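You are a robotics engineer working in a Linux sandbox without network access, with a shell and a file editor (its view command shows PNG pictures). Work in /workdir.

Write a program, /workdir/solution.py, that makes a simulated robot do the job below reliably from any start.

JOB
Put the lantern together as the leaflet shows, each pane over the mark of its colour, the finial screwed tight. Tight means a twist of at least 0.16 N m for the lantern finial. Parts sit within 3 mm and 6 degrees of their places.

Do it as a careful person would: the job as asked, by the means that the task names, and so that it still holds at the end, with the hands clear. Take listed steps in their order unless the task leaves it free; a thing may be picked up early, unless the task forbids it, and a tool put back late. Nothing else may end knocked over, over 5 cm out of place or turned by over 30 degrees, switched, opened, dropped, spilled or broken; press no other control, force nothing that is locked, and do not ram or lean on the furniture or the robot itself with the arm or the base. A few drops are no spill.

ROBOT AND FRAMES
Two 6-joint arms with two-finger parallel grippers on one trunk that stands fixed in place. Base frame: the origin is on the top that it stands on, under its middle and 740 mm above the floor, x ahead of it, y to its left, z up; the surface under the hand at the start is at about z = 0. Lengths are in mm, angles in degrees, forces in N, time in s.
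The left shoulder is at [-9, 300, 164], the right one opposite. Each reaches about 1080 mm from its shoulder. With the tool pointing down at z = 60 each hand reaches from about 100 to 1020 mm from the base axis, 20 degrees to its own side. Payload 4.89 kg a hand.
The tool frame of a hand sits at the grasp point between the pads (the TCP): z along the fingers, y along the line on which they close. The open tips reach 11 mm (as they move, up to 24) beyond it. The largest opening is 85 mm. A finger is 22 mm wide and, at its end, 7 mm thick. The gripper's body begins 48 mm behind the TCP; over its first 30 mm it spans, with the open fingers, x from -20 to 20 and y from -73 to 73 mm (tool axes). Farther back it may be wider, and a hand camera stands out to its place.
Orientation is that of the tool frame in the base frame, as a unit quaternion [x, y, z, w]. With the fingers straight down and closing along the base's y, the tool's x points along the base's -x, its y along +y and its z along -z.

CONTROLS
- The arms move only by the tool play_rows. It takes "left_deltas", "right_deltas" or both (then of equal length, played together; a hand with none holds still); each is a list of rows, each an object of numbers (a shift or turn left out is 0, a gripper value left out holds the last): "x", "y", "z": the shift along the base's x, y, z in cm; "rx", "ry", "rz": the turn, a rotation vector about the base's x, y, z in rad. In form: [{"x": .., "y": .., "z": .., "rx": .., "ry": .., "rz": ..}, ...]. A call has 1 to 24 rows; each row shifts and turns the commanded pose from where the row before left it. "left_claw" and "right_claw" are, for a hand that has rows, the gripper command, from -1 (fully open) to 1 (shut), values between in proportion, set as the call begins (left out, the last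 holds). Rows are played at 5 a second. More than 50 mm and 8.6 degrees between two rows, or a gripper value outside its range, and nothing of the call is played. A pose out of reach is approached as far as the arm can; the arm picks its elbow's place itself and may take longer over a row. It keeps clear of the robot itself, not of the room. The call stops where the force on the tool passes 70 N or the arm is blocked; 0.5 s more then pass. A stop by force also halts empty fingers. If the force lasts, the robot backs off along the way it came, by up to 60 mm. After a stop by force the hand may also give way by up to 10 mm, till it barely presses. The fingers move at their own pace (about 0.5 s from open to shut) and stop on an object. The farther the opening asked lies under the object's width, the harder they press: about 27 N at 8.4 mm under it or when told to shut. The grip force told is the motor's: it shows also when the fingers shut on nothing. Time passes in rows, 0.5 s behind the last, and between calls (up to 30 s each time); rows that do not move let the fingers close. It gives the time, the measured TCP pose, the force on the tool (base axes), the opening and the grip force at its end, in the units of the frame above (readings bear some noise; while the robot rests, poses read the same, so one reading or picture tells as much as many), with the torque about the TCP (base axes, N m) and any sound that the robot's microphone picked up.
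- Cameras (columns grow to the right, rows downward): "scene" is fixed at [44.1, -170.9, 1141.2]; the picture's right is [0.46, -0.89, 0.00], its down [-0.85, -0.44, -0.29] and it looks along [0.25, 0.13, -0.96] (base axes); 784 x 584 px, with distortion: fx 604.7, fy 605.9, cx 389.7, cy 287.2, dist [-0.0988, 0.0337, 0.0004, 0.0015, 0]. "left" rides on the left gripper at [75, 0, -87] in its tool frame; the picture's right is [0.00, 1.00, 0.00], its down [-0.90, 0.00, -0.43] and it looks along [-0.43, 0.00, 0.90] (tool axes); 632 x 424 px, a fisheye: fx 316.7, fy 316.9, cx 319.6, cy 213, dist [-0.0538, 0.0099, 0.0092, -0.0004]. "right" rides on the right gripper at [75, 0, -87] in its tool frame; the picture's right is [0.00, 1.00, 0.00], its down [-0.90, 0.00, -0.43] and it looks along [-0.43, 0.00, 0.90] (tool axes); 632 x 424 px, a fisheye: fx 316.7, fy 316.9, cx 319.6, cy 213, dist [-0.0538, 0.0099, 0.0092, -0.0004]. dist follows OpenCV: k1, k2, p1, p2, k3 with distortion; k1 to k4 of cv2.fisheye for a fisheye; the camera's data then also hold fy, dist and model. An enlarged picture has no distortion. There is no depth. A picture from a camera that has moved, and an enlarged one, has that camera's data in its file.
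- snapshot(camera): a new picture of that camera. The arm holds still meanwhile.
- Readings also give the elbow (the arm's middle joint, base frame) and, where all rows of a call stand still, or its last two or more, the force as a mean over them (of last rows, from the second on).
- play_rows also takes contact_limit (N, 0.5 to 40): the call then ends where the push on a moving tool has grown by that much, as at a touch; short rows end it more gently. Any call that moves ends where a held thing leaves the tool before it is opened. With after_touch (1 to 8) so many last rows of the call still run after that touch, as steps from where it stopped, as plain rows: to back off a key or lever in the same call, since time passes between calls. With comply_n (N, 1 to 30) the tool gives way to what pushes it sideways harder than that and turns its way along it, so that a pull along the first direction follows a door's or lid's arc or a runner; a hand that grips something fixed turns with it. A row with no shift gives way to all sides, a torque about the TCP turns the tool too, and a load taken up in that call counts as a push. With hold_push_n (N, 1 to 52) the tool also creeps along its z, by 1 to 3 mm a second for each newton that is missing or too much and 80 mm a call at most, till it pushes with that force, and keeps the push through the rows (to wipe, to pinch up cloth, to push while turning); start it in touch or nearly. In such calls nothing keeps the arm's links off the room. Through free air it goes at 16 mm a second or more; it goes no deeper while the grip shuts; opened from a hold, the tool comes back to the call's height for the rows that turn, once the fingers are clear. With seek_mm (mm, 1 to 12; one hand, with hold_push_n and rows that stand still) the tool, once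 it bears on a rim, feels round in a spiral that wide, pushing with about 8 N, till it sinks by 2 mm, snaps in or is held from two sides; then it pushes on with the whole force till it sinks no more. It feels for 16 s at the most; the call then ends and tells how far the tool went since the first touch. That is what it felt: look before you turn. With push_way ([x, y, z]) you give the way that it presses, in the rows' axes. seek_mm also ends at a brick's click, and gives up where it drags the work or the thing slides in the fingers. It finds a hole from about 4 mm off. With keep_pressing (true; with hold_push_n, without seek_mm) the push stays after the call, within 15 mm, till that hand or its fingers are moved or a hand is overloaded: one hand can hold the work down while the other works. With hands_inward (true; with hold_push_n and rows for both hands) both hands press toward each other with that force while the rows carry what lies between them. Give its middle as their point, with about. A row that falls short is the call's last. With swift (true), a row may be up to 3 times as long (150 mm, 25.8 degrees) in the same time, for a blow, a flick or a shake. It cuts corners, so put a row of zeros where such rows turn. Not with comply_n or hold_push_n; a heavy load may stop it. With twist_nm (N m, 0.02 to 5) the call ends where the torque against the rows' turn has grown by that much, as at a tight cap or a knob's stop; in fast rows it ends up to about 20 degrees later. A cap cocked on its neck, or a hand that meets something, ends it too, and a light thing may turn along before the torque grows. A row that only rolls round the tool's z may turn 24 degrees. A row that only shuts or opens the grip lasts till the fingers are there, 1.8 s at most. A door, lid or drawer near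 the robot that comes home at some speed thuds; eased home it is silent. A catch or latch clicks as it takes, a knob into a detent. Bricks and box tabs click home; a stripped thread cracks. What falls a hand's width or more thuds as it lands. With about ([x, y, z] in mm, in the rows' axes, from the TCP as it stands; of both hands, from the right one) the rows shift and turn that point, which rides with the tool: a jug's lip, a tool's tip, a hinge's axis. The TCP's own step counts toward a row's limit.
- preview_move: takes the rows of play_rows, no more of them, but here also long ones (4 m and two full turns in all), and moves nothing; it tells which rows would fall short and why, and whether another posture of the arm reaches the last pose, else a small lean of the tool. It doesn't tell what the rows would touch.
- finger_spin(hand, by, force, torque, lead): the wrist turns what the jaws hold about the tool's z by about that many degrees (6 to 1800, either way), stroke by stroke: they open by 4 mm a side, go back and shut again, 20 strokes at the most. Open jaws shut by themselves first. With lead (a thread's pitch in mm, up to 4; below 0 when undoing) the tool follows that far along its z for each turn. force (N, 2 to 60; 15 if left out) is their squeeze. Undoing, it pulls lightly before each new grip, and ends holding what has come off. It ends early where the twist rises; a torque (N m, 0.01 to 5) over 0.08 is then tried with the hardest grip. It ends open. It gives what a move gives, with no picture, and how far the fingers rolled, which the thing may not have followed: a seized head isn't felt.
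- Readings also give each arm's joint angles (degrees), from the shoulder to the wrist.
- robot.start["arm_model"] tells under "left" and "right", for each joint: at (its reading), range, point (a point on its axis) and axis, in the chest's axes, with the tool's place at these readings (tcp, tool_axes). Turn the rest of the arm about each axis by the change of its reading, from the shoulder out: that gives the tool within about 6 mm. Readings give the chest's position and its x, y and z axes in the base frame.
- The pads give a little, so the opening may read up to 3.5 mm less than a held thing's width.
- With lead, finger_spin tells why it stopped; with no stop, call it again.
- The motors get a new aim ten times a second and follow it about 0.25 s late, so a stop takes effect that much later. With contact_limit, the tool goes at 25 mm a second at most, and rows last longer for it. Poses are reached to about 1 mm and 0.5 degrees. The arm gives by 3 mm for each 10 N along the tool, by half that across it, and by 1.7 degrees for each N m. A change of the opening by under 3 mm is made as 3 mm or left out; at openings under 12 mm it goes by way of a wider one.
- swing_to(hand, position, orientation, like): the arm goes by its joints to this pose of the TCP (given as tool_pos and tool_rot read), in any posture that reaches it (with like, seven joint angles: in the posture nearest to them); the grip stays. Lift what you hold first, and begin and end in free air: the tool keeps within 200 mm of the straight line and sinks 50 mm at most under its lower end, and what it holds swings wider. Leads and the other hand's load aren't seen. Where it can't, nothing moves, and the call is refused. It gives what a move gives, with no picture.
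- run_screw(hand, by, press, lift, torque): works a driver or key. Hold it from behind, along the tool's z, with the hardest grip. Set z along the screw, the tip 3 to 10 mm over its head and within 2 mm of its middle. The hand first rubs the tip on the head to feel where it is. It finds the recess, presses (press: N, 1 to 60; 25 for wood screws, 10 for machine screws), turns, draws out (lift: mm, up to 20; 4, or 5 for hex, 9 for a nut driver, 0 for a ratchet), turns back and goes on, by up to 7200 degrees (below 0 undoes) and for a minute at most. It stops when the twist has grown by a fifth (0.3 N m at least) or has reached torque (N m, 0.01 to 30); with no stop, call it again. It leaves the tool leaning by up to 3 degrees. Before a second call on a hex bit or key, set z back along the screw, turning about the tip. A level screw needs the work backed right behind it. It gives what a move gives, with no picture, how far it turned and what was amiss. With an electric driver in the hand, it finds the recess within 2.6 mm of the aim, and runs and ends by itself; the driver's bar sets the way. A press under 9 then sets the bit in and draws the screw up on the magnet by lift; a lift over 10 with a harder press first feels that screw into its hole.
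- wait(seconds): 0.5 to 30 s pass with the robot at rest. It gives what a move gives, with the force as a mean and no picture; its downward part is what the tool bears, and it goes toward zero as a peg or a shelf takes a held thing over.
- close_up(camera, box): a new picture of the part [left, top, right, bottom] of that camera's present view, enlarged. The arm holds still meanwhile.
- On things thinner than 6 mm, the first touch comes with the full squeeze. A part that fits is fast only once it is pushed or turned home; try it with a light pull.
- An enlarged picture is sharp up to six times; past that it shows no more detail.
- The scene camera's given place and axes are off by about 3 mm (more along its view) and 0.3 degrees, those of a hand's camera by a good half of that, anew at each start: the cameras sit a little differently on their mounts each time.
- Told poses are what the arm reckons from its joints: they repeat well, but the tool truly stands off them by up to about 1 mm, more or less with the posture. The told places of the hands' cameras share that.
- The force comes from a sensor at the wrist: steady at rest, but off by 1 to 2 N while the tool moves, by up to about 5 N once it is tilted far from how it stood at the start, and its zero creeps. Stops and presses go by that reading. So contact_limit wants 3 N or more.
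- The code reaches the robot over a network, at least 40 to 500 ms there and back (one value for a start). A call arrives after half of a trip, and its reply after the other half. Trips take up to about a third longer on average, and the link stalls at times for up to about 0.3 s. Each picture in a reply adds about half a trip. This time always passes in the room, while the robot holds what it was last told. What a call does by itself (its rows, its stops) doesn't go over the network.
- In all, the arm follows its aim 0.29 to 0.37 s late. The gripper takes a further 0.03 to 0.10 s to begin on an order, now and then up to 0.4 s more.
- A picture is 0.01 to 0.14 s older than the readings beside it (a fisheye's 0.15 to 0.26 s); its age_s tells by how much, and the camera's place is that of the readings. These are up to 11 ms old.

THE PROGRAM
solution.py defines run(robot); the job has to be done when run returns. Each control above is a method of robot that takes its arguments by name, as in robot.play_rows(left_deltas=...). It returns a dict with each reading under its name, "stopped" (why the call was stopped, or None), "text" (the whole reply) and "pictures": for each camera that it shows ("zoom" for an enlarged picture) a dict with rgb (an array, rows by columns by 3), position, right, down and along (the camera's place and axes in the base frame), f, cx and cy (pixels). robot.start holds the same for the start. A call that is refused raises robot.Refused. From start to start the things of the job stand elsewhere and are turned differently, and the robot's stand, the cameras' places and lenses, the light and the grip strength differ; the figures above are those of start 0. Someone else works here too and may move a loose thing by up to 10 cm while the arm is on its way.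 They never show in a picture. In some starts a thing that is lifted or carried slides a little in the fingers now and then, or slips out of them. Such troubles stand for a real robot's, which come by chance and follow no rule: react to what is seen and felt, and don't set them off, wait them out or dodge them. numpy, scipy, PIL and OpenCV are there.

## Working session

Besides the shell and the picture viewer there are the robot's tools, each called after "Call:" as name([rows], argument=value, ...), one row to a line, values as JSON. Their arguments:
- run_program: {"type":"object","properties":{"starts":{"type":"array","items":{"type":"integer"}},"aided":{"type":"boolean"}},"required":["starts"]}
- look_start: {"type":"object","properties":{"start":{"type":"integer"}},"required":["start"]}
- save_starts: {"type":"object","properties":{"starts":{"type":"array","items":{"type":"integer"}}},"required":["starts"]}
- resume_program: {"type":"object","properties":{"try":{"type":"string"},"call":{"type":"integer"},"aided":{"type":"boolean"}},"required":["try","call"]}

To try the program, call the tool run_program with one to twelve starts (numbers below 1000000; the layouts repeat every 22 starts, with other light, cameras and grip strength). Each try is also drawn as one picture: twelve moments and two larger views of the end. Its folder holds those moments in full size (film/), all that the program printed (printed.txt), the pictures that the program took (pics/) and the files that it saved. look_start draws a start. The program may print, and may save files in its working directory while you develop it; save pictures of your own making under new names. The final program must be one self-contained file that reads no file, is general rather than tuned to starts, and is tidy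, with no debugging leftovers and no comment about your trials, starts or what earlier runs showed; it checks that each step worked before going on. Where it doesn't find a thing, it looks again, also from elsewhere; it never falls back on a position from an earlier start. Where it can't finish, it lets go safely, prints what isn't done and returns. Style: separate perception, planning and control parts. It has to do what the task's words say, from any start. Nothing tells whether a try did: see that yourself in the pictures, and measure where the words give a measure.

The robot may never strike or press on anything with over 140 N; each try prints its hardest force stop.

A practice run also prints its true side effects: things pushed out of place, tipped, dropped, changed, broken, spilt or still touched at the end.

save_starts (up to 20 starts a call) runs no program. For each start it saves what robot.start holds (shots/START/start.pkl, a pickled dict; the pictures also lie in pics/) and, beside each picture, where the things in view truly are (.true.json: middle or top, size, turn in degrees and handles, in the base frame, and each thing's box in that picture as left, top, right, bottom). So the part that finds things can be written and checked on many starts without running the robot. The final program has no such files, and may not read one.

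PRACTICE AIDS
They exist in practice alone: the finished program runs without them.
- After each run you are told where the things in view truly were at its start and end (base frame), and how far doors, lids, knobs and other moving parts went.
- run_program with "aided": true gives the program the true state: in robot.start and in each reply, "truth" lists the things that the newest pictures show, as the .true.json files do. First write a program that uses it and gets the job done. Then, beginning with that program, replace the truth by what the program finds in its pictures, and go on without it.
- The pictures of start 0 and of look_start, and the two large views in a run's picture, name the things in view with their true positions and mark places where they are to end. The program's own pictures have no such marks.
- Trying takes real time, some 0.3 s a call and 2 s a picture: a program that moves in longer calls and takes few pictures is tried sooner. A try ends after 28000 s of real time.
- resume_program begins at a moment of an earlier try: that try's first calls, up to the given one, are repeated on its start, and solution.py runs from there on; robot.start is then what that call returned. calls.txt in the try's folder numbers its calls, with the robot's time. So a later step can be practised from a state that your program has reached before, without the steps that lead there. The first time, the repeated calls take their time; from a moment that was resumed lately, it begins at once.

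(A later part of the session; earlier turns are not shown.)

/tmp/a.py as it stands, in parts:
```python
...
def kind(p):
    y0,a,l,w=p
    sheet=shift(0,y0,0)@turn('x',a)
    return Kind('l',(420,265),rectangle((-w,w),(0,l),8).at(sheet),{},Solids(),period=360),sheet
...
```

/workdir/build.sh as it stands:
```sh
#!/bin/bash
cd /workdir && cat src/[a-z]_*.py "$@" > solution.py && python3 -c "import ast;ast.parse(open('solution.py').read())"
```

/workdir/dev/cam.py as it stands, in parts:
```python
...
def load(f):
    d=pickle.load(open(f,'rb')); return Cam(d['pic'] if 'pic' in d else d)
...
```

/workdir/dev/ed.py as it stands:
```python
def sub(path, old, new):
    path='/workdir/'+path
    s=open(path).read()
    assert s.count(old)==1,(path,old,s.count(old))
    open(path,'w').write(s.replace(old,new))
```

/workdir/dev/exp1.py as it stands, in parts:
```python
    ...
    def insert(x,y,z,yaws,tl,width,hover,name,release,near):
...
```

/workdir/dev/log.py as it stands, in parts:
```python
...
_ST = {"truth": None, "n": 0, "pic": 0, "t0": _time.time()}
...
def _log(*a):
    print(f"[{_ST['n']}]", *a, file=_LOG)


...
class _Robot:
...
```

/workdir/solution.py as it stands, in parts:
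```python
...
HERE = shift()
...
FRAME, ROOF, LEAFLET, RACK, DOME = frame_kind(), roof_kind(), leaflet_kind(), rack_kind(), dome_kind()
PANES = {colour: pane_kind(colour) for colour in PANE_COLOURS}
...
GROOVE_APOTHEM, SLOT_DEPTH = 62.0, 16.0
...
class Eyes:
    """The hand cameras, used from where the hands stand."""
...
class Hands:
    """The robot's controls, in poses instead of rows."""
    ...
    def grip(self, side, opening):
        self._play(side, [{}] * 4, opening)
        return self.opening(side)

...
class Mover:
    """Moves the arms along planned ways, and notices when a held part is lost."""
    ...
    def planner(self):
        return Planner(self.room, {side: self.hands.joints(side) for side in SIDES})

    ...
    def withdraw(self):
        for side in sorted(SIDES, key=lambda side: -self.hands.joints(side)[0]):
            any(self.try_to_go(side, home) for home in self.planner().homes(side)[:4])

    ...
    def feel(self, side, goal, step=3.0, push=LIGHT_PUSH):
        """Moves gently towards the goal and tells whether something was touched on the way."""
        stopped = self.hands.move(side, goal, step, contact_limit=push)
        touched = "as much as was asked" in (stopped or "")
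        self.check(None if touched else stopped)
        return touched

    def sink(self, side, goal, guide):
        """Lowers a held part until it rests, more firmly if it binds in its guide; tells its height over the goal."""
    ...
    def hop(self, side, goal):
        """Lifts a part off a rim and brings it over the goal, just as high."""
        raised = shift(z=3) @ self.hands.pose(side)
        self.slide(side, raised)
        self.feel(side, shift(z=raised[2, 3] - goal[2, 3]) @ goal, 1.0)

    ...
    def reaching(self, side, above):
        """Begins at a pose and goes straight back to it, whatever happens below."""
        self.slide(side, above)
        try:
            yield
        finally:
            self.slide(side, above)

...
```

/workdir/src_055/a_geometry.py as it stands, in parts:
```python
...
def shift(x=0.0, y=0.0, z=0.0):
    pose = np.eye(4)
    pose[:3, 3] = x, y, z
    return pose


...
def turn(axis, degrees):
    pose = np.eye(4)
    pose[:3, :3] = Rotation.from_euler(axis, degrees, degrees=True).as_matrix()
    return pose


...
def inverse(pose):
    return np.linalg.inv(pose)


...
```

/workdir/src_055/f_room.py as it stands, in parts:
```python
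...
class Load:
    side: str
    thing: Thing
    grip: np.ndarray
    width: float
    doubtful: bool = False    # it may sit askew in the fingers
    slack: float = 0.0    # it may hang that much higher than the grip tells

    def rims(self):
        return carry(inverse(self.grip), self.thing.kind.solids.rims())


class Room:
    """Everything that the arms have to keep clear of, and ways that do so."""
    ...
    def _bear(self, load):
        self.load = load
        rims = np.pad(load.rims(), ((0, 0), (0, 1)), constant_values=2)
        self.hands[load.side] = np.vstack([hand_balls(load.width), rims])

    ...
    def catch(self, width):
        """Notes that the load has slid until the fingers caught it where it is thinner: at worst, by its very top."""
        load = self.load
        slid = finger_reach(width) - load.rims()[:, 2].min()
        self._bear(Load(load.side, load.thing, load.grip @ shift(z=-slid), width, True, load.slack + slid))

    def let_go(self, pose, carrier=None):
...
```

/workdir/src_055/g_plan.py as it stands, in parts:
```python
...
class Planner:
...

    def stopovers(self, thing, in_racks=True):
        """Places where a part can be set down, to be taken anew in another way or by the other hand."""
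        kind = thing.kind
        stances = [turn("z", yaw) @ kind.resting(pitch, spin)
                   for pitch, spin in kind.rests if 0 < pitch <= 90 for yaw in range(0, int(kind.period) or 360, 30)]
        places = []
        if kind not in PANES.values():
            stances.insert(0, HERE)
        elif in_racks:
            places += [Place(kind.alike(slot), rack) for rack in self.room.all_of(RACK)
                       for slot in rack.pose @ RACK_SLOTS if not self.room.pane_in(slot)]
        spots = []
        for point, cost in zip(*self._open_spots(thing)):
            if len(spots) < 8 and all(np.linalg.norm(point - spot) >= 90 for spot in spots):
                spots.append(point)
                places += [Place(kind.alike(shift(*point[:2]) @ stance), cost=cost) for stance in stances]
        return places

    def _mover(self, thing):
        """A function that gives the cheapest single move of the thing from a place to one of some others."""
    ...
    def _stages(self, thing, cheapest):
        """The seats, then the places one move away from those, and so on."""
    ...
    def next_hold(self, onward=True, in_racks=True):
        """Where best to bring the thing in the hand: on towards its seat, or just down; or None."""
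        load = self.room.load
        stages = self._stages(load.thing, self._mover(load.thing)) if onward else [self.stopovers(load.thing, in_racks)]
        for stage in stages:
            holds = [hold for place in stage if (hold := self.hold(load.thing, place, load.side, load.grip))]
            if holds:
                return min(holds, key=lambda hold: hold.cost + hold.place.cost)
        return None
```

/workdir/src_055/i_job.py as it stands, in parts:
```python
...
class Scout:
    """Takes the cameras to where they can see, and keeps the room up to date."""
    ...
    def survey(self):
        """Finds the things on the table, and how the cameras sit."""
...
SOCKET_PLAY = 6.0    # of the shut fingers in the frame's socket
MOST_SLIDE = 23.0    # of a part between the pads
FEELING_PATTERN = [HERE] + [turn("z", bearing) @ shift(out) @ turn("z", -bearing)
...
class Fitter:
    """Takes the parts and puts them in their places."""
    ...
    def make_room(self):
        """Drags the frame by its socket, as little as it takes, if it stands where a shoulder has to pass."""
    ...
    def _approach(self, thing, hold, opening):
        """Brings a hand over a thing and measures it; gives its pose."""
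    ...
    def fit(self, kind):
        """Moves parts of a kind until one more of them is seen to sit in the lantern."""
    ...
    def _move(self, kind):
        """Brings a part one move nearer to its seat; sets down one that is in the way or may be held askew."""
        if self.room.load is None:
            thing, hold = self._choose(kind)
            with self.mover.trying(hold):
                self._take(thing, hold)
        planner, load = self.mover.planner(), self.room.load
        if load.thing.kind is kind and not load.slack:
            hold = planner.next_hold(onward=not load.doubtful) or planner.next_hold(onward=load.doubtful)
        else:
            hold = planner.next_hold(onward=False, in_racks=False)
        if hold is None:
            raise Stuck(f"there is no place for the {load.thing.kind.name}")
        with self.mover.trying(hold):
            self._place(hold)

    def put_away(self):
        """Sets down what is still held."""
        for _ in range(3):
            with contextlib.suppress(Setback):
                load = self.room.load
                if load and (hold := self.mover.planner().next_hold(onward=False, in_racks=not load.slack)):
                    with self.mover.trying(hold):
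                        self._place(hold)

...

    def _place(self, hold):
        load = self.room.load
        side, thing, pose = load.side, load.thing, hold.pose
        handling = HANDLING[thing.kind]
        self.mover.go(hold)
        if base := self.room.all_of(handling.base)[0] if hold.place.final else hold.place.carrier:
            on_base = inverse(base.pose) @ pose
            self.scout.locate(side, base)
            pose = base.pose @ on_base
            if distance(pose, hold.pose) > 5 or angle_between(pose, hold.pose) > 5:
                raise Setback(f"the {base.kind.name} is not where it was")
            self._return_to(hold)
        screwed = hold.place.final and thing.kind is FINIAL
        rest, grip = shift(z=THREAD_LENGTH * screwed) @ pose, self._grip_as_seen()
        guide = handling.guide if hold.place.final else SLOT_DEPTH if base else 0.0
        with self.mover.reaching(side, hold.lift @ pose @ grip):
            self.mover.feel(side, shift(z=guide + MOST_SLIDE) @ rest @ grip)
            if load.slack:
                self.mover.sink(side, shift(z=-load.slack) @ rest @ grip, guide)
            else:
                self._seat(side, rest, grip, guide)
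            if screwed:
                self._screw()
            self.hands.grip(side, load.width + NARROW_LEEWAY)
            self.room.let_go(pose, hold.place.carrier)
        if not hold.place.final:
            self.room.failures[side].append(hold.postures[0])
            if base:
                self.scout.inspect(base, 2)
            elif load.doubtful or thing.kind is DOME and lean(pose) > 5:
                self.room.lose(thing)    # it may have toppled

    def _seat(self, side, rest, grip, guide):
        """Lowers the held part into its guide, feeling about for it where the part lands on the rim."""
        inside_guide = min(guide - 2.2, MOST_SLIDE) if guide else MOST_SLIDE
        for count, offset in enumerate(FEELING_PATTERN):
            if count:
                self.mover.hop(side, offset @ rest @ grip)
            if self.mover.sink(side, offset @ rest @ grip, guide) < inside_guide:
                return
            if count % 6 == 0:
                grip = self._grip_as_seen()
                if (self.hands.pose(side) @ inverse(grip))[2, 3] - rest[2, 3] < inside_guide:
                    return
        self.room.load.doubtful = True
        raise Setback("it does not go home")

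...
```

View /workdir/dev/o.png

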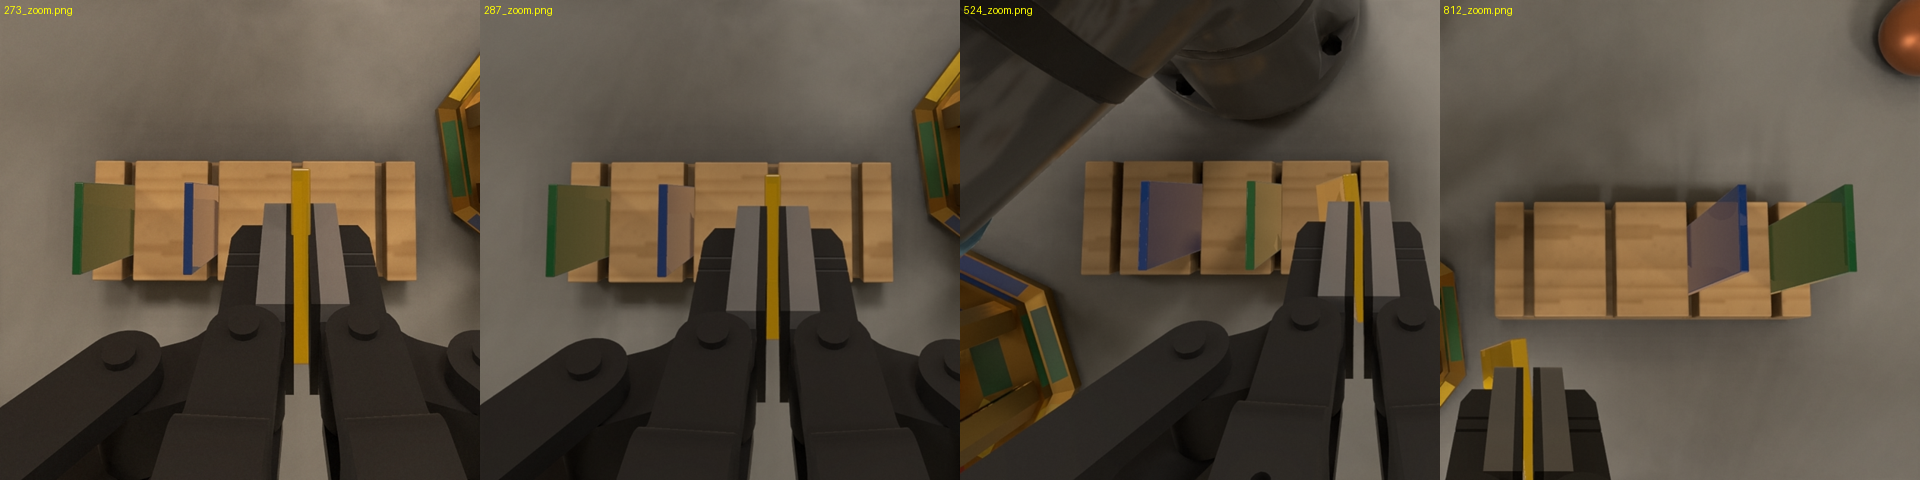

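```bash
cd /workdir; cat > /tmp/e.py <<'EOF'
exec(open('/workdir/dev/ed.py').read())
sub('src/f_room.py','''    doubtful: bool = False    # it may sit askew in the fingers
    slack: float = 0.0    # it may hang that much higher than the grip tells
''','''    doubts: int = 0    # how often it has seemed to sit askew in the fingers
    slack: float = 0.0    # it may hang that much higher than the grip tells

    @property
    def askew(self):
        """Whether it sits so badly that it can only be put on the table."""
        return self.slack > 0 or self.doubts > 1
''')
sub('src/f_room.py','width, True, load.slack + slid))\n','''width, 1, load.slack + slid))

    def correct_grip(self, grip):
        self._bear(replace(self.load, grip=grip))
''')
sub('src/g_plan.py','def stopovers(self, thing, in_racks=True):','def stopovers(self, thing, in_racks=True, on_end=False):')
sub('src/g_plan.py','''            stances.insert(0, HERE)
        elif in_racks:
''','''            stances.insert(0, HERE)
        elif on_end:    # the last resort for a pane, which may topple from there
            stances = [turn("z", yaw) for yaw in range(0, 180, 30)]
        elif in_racks:
''')
sub('src/g_plan.py','''        stages = self._stages(load.thing, self._mover(load.thing)) if onward else [self.stopovers(load.thing, in_racks)]
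''','''        if onward:
            stages = self._stages(load.thing, self._mover(load.thing))
        else:
            stages = (self.stopovers(load.thing, in_racks, on_end) for on_end in (False, True))
''')
sub('src/i_job.py','''        if load.thing.kind is kind and not load.slack:
            hold = planner.next_hold(onward=not load.doubtful) or planner.next_hold(onward=load.doubtful)
''','''        if load.thing.kind is kind and not load.askew:
            hold = planner.next_hold(onward=load.doubts == 0) or planner.next_hold(onward=load.doubts > 0)
''')
sub('src/i_job.py','in_racks=not load.slack)','in_racks=not load.askew)')
sub('src/i_job.py','elif load.doubtful or thing.kind','elif load.doubts or thing.kind')
sub('src/i_job.py','self.room.load.doubtful = True','self.room.load.doubts += 1')
sub('src/i_job.py','''    def _place(self, hold):
''','''    def _grip_as_felt(self, side, rest, grip):
        """The grip on a held pane, which may have slid by more than a slot is deep, from a touch beside the slot."""
        beside = shift(z=SLOT_DEPTH) @ rest @ shift(y=BESIDE_SLOT) @ grip
        self.mover.feel(side, shift(z=MOST_SLIDE) @ beside)
        seated = shift(z=self.mover.sink(side, beside, 0.0)) @ rest @ grip
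        self.room.correct_grip(inverse(rest) @ seated)
        self.mover.hop(side, seated)
        return self.room.load.grip

    def _place(self, hold):
''')
sub('src/i_job.py','''                self.mover.sink(side, shift(z=-load.slack) @ rest @ grip, guide)
            else:
''','''                self.mover.sink(side, shift(z=-load.slack) @ rest @ grip, guide)
            elif base and base.kind is RACK:
                self._seat(side, rest, self._grip_as_felt(side, rest, grip), guide)
            else:
''')
sub('src/i_job.py','MOST_SLIDE = 23.0 ','BESIDE_SLOT = 8.0    # from the middle of a slot, where a pane meets the top of the rack\nMOST_SLIDE = 23.0 ')
EOF
python3 /tmp/e.py; awk 'length>120' src/*.py; grep -n "doubtful" src/*.py dev/log.py; head -14 src/a_geometry.py
cat > dev/exp16.py <<'EOF'


# ---- experiment: panes are taken too high, as if they had slid; one goes by way of a rack, one by way of the table
def run(robot):
    robot = _Robot(robot)
    hands, room = Hands(robot), Room(robot.start)
    mover = Mover(hands, room)
    scout = Scout(Eyes(robot, hands, room), mover, room)
    fitter = Fitter(scout, mover, room)
    scout.survey()
    fitter.make_room()
    plain_take = Fitter._take
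    todo = []

    def take(self, thing, hold):
        if not todo:
            return plain_take(self, thing, hold)
        side, (up, doubts) = hold.side, todo.pop()
        pose = self._approach(thing, hold, hold.opening)
        _log(f"HIGH {thing.kind.name} by {up:.0f} doubts {doubts}")
        with self.mover.reaching(side, hold.lift @ pose @ hold.grip):
            self.mover.feel(side, shift(z=up) @ pose @ hold.grip)
            self.hands.grip(side, 0)
            self.room.take(side, thing, hold.grip)
            self.room.load.doubts = doubts

    Fitter._take = take
    for colour, up, doubts in (("red", 15.5, 1), ("red", 0, 1), ("yellow", 12, 2)):
        todo.append((up, doubts))
        try:
            fitter.fit(PANES[colour])
            _log(f"DONE {colour}")
        except Stuck as e:
            _log(f"FAILED {colour} {e}")
            print(f"FAILED {colour} {e}")
            fitter.put_away()
    mover.withdraw()
    _log(f"END t={_time.time() - _ST['t0']:.0f}")
EOF
./build.sh dev/log.py dev/exp16.py && echo built
```

```text
"""Assemble the glazed lantern: cup, candle, eight panes, roof, dome and finial.

Lengths are in mm, angles in degrees; a pose is a 4 x 4 matrix in the base frame.
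"""
import collections
import contextlib
import functools
import itertools
import operator
from dataclasses import dataclass, field, replace

import cv2
import numpy as np
from scipy import ndimage
built
```

Call:
run_program(starts=[447,440,444,452], aided=true)

```text
start 447: the program ran to its end; ended at 817 s after 244 calls; force stops 0; side effects: none; picture: runs/056_start447/film.png
truly, at the start (base frame, mm): lantern frame middle [243.0, 174.0, 58.0], turned -86.0 degrees; lantern pane middle [280.0, 3.0, 58.0], turned -3.0 degrees; lantern pane middle [187.0, 360.0, 58.0], turned -16.0 degrees; lantern roof middle [193.0, 654.0, 61.0], turned 84.0 degrees; lantern pane middle [174.0, 313.0, 58.0], turned -16.0 degrees; lantern pane middle [282.0, 51.0, 58.0], turned -3.0 degrees; lantern candle middle [324.0, -238.0, 36.0], turned 141.0 degrees; lantern pane middle [200.0, 406.0, 58.0], turned -16.0 degrees; lantern pane middle [278.0, -45.0, 58.0], turned -3.0 degrees; lantern pane middle [213.0, 452.0, 58.0], turned -16.0 degrees; candle cup middle [489.0, -9.0, 15.0], turned -163.0 degrees; lantern dome middle [416.0, -206.0, 17.0], turned 170.0 degrees; lantern pane middle [275.0, -93.0, 58.0], turned -3.0 degrees; lantern finial middle [85.0, -2.0, 13.0], turned -136.0 degrees; pane holder middle [194.0, 383.0, 14.0], turned -106.0 degrees; pane holder middle [279.0, -21.0, 14.0], turned -93.0 degrees
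truly, at the end (base frame, mm): lantern frame middle [243.0, 174.0, 58.0], turned -86.0 degrees; lantern pane middle [304.0, 179.0, 70.0], turned -85.0 degrees; lantern pane middle [187.0, 360.0, 58.0], turned -16.0 degrees; lantern roof middle [193.0, 654.0, 61.0], turned 84.0 degrees; lantern pane middle [181.0, 169.0, 70.0], turned 94.0 degrees; lantern pane middle [202.0, 127.0, 70.0], turned -41.0 degrees; lantern candle middle [324.0, -238.0, 36.0], turned 141.0 degrees; lantern pane middle [200.0, 406.0, 58.0], turned -16.0 degrees; lantern pane middle [278.0, -45.0, 58.0], turned -3.0 degrees; lantern pane middle [213.0, 452.0, 58.0], turned -16.0 degrees; candle cup middle [489.0, -9.0, 15.0], turned -163.0 degrees; lantern dome middle [416.0, -206.0, 17.0], turned 170.0 degrees; lantern pane middle [275.0, -93.0, 58.0], turned -3.0 degrees; lantern finial middle [85.0, -2.0, 13.0], turned -136.0 degrees; leaflet middle [530.0, 323.0, 133.0], turned -93.0 degrees

start 440: the program ran to its end; ended at 742 s after 234 calls; force stops 0; side effects: none; picture: runs/056_start440/film.png
truly, at the start (base frame, mm): lantern frame middle [326.0, -89.0, 58.0], turned 148.0 degrees; lantern pane middle [238.0, -290.0, 58.0], turned 12.0 degrees; lantern pane middle [359.0, 127.0, 58.0], turned 11.0 degrees; lantern roof middle [186.0, 239.0, 61.0], turned -156.0 degrees; lantern pane middle [369.0, 80.0, 58.0], turned 11.0 degrees; lantern pane middle [228.0, -243.0, 58.0], turned 12.0 degrees; lantern candle middle [245.0, -566.0, 36.0], turned 7.0 degrees; lantern pane middle [350.0, 174.0, 58.0], turned 11.0 degrees; lantern pane middle [248.0, -337.0, 58.0], turned 12.0 degrees; lantern pane middle [341.0, 221.0, 58.0], turned 11.0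 degrees; candle cup middle [373.0, -283.0, 15.0], turned -28.0 degrees; lantern dome middle [472.0, -248.0, 17.0], turned -145.0 degrees; lantern pane middle [258.0, -384.0, 58.0], turned 12.0 degrees; lantern finial middle [391.0, -431.0, 13.0], turned -137.0 degrees; leaflet middle [626.0, -106.0, 133.0], turned -89.0 degrees; pane holder middle [355.0, 150.0, 14.0], turned -79.0 degrees
truly, at the end (base frame, mm): lantern frame middle [326.0, -89.0, 58.0], turned 148.0 degrees; lantern pane middle [293.0, -141.0, 70.0], turned 148.0 degrees; lantern pane middle [360.0, 127.0, 58.0], turned 11.0 degrees; lantern roof middle [186.0, 239.0, 61.0], turned -156.0 degrees; lantern pane middle [359.0, -36.0, 70.0], turned -32.0 degrees; lantern pane middle [228.0, -243.0, 58.0], turned 12.0 degrees; lantern candle middle [245.0, -566.0, 36.0], turned 7.0 degrees; lantern pane middle [350.0, 174.0, 58.0], turned 11.0 degrees; lantern pane middle [248.0, -337.0, 58.0], turned 12.0 degrees; lantern pane middle [312.0, -29.0, 70.0], turned 13.0 degrees; candle cup middle [373.0, -283.0, 15.0], turned -28.0 degrees; lantern dome middle [472.0, -248.0, 17.0], turned -145.0 degrees; lantern pane middle [258.0, -384.0, 58.0], turned 12.0 degrees; lantern finial middle [391.0, -431.0, 13.0], turned -137.0 degrees; pane holder middle [243.0, -313.0, 14.0], turned -78.0 degrees

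start 444: the program ran to its end; ended at 732 s after 232 calls; force stops 0; side effects: none; picture: runs/056_start444/film.png
truly, at the start (base frame, mm): lantern frame middle [304.0, -140.0, 58.0], turned 58.0 degrees; lantern pane middle [324.0, -355.0, 58.0], turned 28.0 degrees; lantern pane middle [288.0, 61.0, 58.0], turned -7.0 degrees; lantern roof middle [355.0, 335.0, 61.0], turned 87.0 degrees; lantern pane middle [282.0, 13.0, 58.0], turned -7.0 degrees; lantern pane middle [302.0, -313.0, 58.0], turned 28.0 degrees; lantern candle middle [196.0, -361.0, 36.0], turned 25.0 degrees; lantern pane middle [294.0, 108.0, 58.0], turned -7.0 degrees; lantern pane middle [347.0, -397.0, 58.0], turned 28.0 degrees; lantern pane middle [300.0, 156.0, 58.0], turned -7.0 degrees; candle cup middle [187.0, -581.0, 15.0], turned 129.0 degrees; lantern dome middle [472.0, -647.0, 17.0], turned 51.0 degrees; lantern pane middle [369.0, -440.0, 58.0], turned 28.0 degrees; lantern finial middle [258.0, -634.0, 13.0], turned -7.0 degrees; leaflet middle [585.0, -106.0, 133.0], turned -93.0 degrees; pane holder middle [336.0, -376.0, 14.0], turned -62.0 degrees
truly, at the end (base frame, mm): lantern frame middle [304.0, -140.0, 58.0], turned 58.0 degrees; lantern pane middle [252.0, -108.0, 70.0], turned 58.0 degrees; lantern pane middle [288.0, 61.0, 58.0], turned -7.0 degrees; lantern roof middle [355.0, 335.0, 61.0], turned 87.0 degrees; lantern pane middle [357.0, -173.0, 70.0], turned 58.0 degrees; lantern pane middle [193.0, -65.0, 2.0], turned 60.0 degrees; lantern candle middle [196.0, -361.0, 36.0], turned 25.0 degrees; lantern pane middle [294.0, 108.0, 58.0], turned -7.0 degrees; lantern pane middle [347.0, -397.0, 58.0], turned 28.0 degrees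; lantern pane middle [365.0, -126.0, 70.0], turned -77.0 degrees; candle cup middle [187.0, -581.0, 15.0], turned 129.0 degrees; lantern dome middle [472.0, -647.0, 17.0], turned 51.0 degrees; lantern pane middle [369.0, -440.0, 58.0], turned 28.0 degrees; lantern finial middle [258.0, -634.0, 13.0], turned -7.0 degrees; pane holder middle [336.0, -376.0, 14.0], turned -62.0 degrees

start 452: the program ran to its end; ended at 698 s after 247 calls; force stops 0; side effects: none; picture: runs/056_start452/film.png
truly, at the start (base frame, mm): lantern frame middle [235.0, -156.0, 58.0], turned 13.0 degrees; lantern pane middle [279.0, -352.0, 58.0], turned 37.0 degrees; lantern pane middle [136.0, 53.0, 58.0], turned 20.0 degrees; lantern roof middle [270.0, 374.0, 61.0], turned -117.0 degrees; lantern pane middle [152.0, 8.0, 58.0], turned 20.0 degrees; lantern pane middle [250.0, -314.0, 58.0], turned 37.0 degrees; lantern candle middle [75.0, -671.0, 36.0], turned 6.0 degrees; lantern pane middle [119.0, 98.0, 58.0], turned 20.0 degrees; lantern pane middle [308.0, -391.0, 58.0], turned 37.0 degrees; lantern pane middle [103.0, 143.0, 58.0], turned 20.0 degrees; candle cup middle [496.0, -605.0, 15.0], turned -154.0 degrees; lantern dome middle [412.0, -527.0, 17.0], turned -66.0 degrees; lantern pane middle [337.0, -429.0, 58.0], turned 37.0 degrees; lantern finial middle [144.0, -582.0, 13.0], turned -28.0 degrees; leaflet middle [509.0, -173.0, 133.0], turned -84.0 degrees; pane holder middle [293.0, -371.0, 14.0], turned -53.0 degrees
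truly, at the end (base frame, mm): lantern frame middle [235.0, -156.0, 58.0], turned 13.0 degrees; lantern pane middle [249.0, -216.0, 70.0], turned 13.0 degrees; lantern pane middle [136.0, 53.0, 58.0], turned 20.0 degrees; lantern roof middle [270.0, 374.0, 61.0], turned -117.0 degrees; lantern pane middle [221.0, -96.0, 70.0], turned 13.0 degrees; lantern pane middle [182.0, -122.0, 70.0], turned 58.0 degrees; lantern candle middle [75.0, -671.0, 36.0], turned 6.0 degrees; lantern pane middle [119.0, 98.0, 58.0], turned 20.0 degrees; lantern pane middle [308.0, -390.0, 58.0], turned 37.0 degrees; lantern pane middle [370.0, 229.0, 2.0], turned 0.0 degrees; candle cup middle [496.0, -605.0, 15.0], turned -154.0 degrees; lantern dome middle [412.0, -527.0, 17.0], turned -66.0 degrees; lantern pane middle [337.0, -429.0, 58.0], turned 37.0 degrees; lantern finial middle [144.0, -582.0, 13.0], turned -28.0 degrees; leaflet middle [509.0, -173.0, 133.0], turned -84.0 degrees; pane holder middle [293.0, -371.0, 14.0], turned -53.0 degrees
```

```bash
cd /workdir; ./build.sh; for r in runs/056_*; do echo "== $r"; grep "HIGH\|PUT\|PICK\|sink\|DONE\|FAILED\|  !\|STOP\|DRAG\|fallen3.*GOOD" $r/log.txt | cut -c1-135; done
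```

```text
== runs/056_start440
[58] PICK red pane left at [368.0, 80.0, 57.0] tilt0 cost-11 q[31.0, 4.0, 124.0, 128.0, 90.0, 42.0] t=111
[60] HIGH red pane by 16 doubts 1
[65] PUT final=False [368.0, 79.0, 12.0] lean0 cost-12 q[31.0, 4.0, 124.0, 127.0, 90.0, 42.0]
[73]   sink h14.9 red pane
[77]   sink h-0.0 red pane
[84] PICK red pane right at [368.0, 80.0, 57.0] tilt0 cost-9 q[45.0, 20.0, 103.0, 123.0, 90.0, 34.0] t=176
[93] PUT final=True [360.0, -36.0, 24.0] lean0 cost-4 q[36.0, 6.0, 119.0, 125.0, 90.0, 68.0]
[104]   sink h-0.2 red pane
[107] DONE red
[107] PICK red pane left at [238.0, -290.0, 57.0] tilt0 cost-5 q[65.0, 37.0, 76.0, 113.0, 90.0, -103.0] t=237
[111] HIGH red pane by 0 doubts 1
[116] PUT final=False [369.0, 81.0, 12.0] lean0 cost-9 q[31.0, 4.0, 124.0, 127.0, 90.0, 42.0]
[126]   sink h-0.4 red pane
[129]   sink h-0.2 red pane
[136] PICK red pane right at [367.0, 79.0, 57.0] tilt0 cost-9 q[45.0, 20.0, 104.0, 123.0, 90.0, 34.0] t=328
[147] PUT final=True [294.0, -141.0, 24.0] lean0 cost-2 q[28.0, -12.0, 136.0, 124.0, 90.0, 60.0]
[158]   sink h-0.4 red pane
[161] DONE red
[161] PICK yellow pane right at [340.0, 221.0, 57.0] tilt0 cost-7 q[55.0, 33.0, 82.0, 116.0, 90.0, 44.0] t=416
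[164] HIGH yellow pane by 12 doubts 2
[169] PUT final=False [490.0, 220.0, 0.0] lean0 cost-10 q[46.0, 43.0, 67.0, 110.0, 90.0, 46.0]
[176]   sink h10.6 yellow pane
[210]   fallen3 yellow pane [488.8, 219.9, 44.8] yaw0.1 lean0.0 s0.83 p0.70 v1.00 m94 GOOD pic203 err[-1.2, -0.1, -1.2] T(yaw0 tilt0)
[210]   fallen3 yellow pane [488.8, 219.9, 44.8] yaw-179.9 lean0.0 s0.82 p0.70 v1.00 m94 GOOD pic207 err[-1.2, -0.1, -1.2] T(yaw0 tilt0
[210]   fallen3 yellow pane [488.8, 219.9, 44.8] yaw-179.9 lean0.0 s0.82 p0.70 v1.00 m94 GOOD pic210 err[-1.2, -0.1, -1.2] T(yaw0 tilt0
[210] PICK yellow pane left at [489.0, 220.0, 45.0] tilt0 cost-12 q[9.0, 7.0, 123.0, 129.0, 90.0, 9.0] t=671
[217] PUT final=True [312.0, -28.0, 24.0] lean0 cost-3 q[45.0, 10.0, 114.0, 124.0, 90.0, 58.0]
[228]   sink h-0.2 yellow pane
[231] DONE yellow
== runs/056_start444
[49] PICK red pane right at [282.0, 14.0, 57.0] tilt0 cost-10 q[47.0, 8.0, 119.0, 127.0, 90.0, 54.0] t=98
[51] HIGH red pane by 16 doubts 1
[56] PUT final=False [282.0, 12.0, 12.0] lean0 cost-11 q[47.0, 7.0, 120.0, 127.0, 90.0, 54.0]
[64]   sink h15.8 red pane
[68]   sink h0.0 red pane
[77] PICK red pane right at [282.0, 14.0, 57.0] tilt0 cost-11 q[47.0, 8.0, 119.0, 127.0, 90.0, 54.0] t=168
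[87] PUT final=True [357.0, -174.0, 24.0] lean0 cost-1 q[19.0, -8.0, 133.0, 125.0, 90.0, -38.0]
[95]   sink h91.8 red pane
[108]   sink h-0.4 red pane
[111] DONE red
[111] PICK red pane right at [324.0, -355.0, 57.0] tilt0 cost-8 q[-16.0, -29.0, 148.0, 118.0, 90.0, -44.0] t=245
[113] HIGH red pane by 0 doubts 1
[118] PUT final=False [282.0, 12.0, 12.0] lean0 cost-10 q[47.0, 7.0, 120.0, 127.0, 90.0, 54.0]
[127]   sink h-0.2 red pane
[131]   sink h-0.1 red pane
[139] PICK red pane right at [282.0, 14.0, 57.0] tilt0 cost-11 q[47.0, 8.0, 120.0, 127.0, 90.0, 54.0] t=326
[148] PUT final=True [252.0, -107.0, 24.0] lean0 cost-2 q[37.0, -11.0, 135.0, 124.0, 90.0, -20.0]
[159]   sink h-0.1 red pane
[162] DONE red
[162] PICK yellow pane right at [302.0, -313.0, 57.0] tilt0 cost-8 q[-7.0, -31.0, 148.0, 117.0, 90.0, -35.0] t=410
[164] HIGH yellow pane by 12 doubts 2
[169] PUT final=False [150.0, -40.0, 0.0] lean0 cost-9 q[57.0, -5.0, 134.0, 130.0, 90.0, -3.0]
[175]   sink h12.8 yellow pane
[206]   fallen3 yellow pane [193.3, -65.5, 1.5] yaw-30.2 lean90.0 s0.85 p0.87 v1.00 m188 GOOD pic199 err[0.3, -0.5, -0.5] T(yaw60 tilt9
[206]   fallen3 yellow pane [193.3, -65.5, 1.5] yaw149.8 lean90.0 s0.85 p0.86 v1.00 m191 GOOD pic202 err[0.3, -0.5, -0.5] T(yaw60 tilt9
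[206]   fallen3 yellow pane [193.3, -65.5, 1.5] yaw-30.2 lean90.0 s0.85 p0.87 v1.00 m186 GOOD pic206 err[0.3, -0.5, -0.5] T(yaw60 tilt9
[206] PICK yellow pane right at [301.0, 157.0, 57.0] tilt0 cost-7 q[55.0, 24.0, 97.0, 121.0, 90.0, 62.0] t=655
[215] PUT final=True [365.0, -127.0, 24.0] lean0 cost-2 q[25.0, -2.0, 128.0, 126.0, 90.0, 103.0]
[226]   sink h-0.3 yellow pane
[229] DONE yellow
== runs/056_start447
[56] PICK red pane left at [280.0, 2.0, 57.0] tilt0 cost-10 q[46.0, 6.0, 122.0, 127.0, 90.0, 43.0] t=118
[59] HIGH red pane by 16 doubts 1
[64] PUT final=False [279.0, 3.0, 12.0] lean0 cost-12 q[46.0, 5.0, 122.0, 127.0, 90.0, 43.0]
[72]   sink h16.4 red pane
[76]   sink h16.1 red pane
[80]   sink h15.9 red pane
[84]   sink h0.1 red pane
[92] PICK red pane left at [280.0, 2.0, 57.0] tilt0 cost-11 q[46.0, 6.0, 122.0, 127.0, 90.0, 43.0] t=208
[102] PUT final=True [305.0, 178.0, 24.0] lean0 cost-0 q[22.0, -15.0, 138.0, 123.0, 90.0, -64.0]
[113]   sink h-0.4 red pane
[116] DONE red
[116] PICK red pane right at [174.0, 314.0, 57.0] tilt15 cost5 q[66.0, 38.0, 74.0, 111.0, 75.0, -99.0] t=279
[120] HIGH red pane by 0 doubts 1
[126] PUT final=False [280.0, 3.0, 12.0] lean0 cost0 q[53.0, 6.0, 126.0, 140.0, 102.0, 55.0]
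[135]   sink h0.9 red pane
[139]   sink h-0.1 red pane
[146] PICK red pane left at [280.0, 2.0, 57.0] tilt0 cost-10 q[46.0, 6.0, 122.0, 127.0, 90.0, 43.0] t=382
[157] PUT final=True [181.0, 169.0, 24.0] lean0 cost3 q[36.0, -29.0, 145.0, 116.0, 90.0, -50.0]
[167]   sink h-0.0 red pane
[170] DONE red
[170] PICK yellow pane left at [282.0, 51.0, 57.0] tilt0 cost-10 q[41.0, -0.0, 128.0, 128.0, 90.0, 38.0] t=476
[172] HIGH yellow pane by 12 doubts 2
[177] PUT final=False [150.0, -220.0, 0.0] lean0 cost-6 q[70.0, 28.0, 94.0, 121.0, 90.0, 10.0]
[186]   sink h11.9 yellow pane
[218]   fallen3 yellow pane [150.8, -220.7, 45.1] yaw119.7 lean0.1 s0.93 p0.85 v1.00 m130 GOOD pic213 err[-0.2, -0.7, -0.9] T(yaw-60 ti
[218]   fallen3 yellow pane [150.8, -220.7, 45.1] yaw119.7 lean0.1 s0.93 p0.85 v1.00 m130 GOOD pic216 err[-0.2, -0.7, -0.9] T(yaw-60 ti
[218]   fallen3 yellow pane [150.8, -220.7, 45.1] yaw119.7 lean0.1 s0.93 p0.85 v1.00 m130 GOOD pic218 err[-0.2, -0.7, -0.9] T(yaw-60 ti
[218] PICK yellow pane left at [151.0, -221.0, 45.0] tilt0 cost-6 q[70.0, 28.0, 94.0, 121.0, 90.0, 10.0] t=700
[227] PUT final=True [202.0, 127.0, 24.0] lean0 cost0 q[40.0, -19.0, 140.0, 121.0, 90.0, -1.0]
[238]   sink h-0.0 yellow pane
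[241] DONE yellow
== runs/056_start452
[78] PICK red pane right at [152.0, 9.0, 57.0] tilt0 cost-10 q[60.0, 1.0, 127.0, 128.0, 90.0, 40.0] t=132
[81] HIGH red pane by 16 doubts 1
[86] PUT final=False [153.0, 8.0, 12.0] lean0 cost-11 q[60.0, 1.0, 127.0, 128.0, 90.0, 40.0]
[94]   sink h16.4 red pane
[98]   sink h0.1 red pane
[106] PICK red pane right at [152.0, 9.0, 57.0] tilt0 cost-10 q[60.0, 1.0, 127.0, 128.0, 90.0, 40.0] t=198
[114] PUT final=True [221.0, -95.0, 24.0] lean0 cost-2 q[42.0, -12.0, 136.0, 123.0, 90.0, 29.0]
[124]   sink h-0.0 red pane
[127] DONE red
[127] PICK red pane right at [280.0, -353.0, 57.0] tilt0 cost-4 q[-19.0, -42.0, 151.0, 110.0, 90.0, -56.0] t=255
[129] HIGH red pane by 0 doubts 1
[134] PUT final=False [152.0, 8.0, 12.0] lean0 cost-9 q[60.0, 1.0, 127.0, 128.0, 90.0, 40.0]
[142]   sink h-1.0 red pane
[146]   sink h0.2 red pane
[154] PICK red pane right at [154.0, 10.0, 57.0] tilt0 cost-10 q[60.0, 1.0, 126.0, 128.0, 90.0, 40.0] t=336
[162] PUT final=True [250.0, -216.0, 24.0] lean0 cost2 q[18.0, -29.0, 145.0, 116.0, 90.0, 5.0]
[172]   sink h-0.1 red pane
[175] DONE red
[175] PICK yellow pane right at [102.0, 143.0, 57.0] tilt0 cost-7 q[72.0, 17.0, 107.0, 124.0, 90.0, 52.0] t=411
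[178] HIGH yellow pane by 12 doubts 2
[183] PUT final=False [370.0, 180.0, 0.0] lean0 cost-8 q[51.0, 31.0, 88.0, 119.0, 90.0, 51.0]
[190]   sink h11.2 yellow pane
[220]   fallen3 yellow pane [370.3, 230.3, 1.4] yaw-90.0 lean90.1 s0.84 p0.89 v1.00 m157 GOOD pic213 err[0.3, 1.3, -0.6] T(yaw0 tilt90)
[220]   fallen3 yellow pane [370.3, 230.3, 1.3] yaw90.0 lean89.9 s0.84 p0.89 v1.00 m157 GOOD pic216 err[0.3, 1.3, -0.7] T(yaw0 tilt90)
[220]   fallen3 yellow pane [370.3, 230.3, 1.3] yaw90.0 lean89.9 s0.84 p0.89 v1.00 m157 GOOD pic220 err[0.3, 1.3, -0.7] T(yaw0 tilt90)
[220] PICK yellow pane left at [251.0, -314.0, 57.0] tilt0 cost-5 q[65.0, 41.0, 69.0, 110.0, 90.0, -77.0] t=608
[230] PUT final=True [183.0, -123.0, 24.0] lean0 cost0 q[63.0, 15.0, 108.0, 123.0, 90.0, -59.0]
[240]   sink h-0.0 yellow pane
[243] DONE yellow
```

```bash
cd /workdir && ./build.sh && wc -l solution.py && awk 'length>120' solution.py; grep -n "_log\|open(\|truth\|pickle" solution.py; python -m pyflakes solution.py; ls runs | tail -5
```

```text
2147 solution.py
055_start1066
056_start440
056_start444
056_start447
056_start452
python3.13: No module named pyflakes
```

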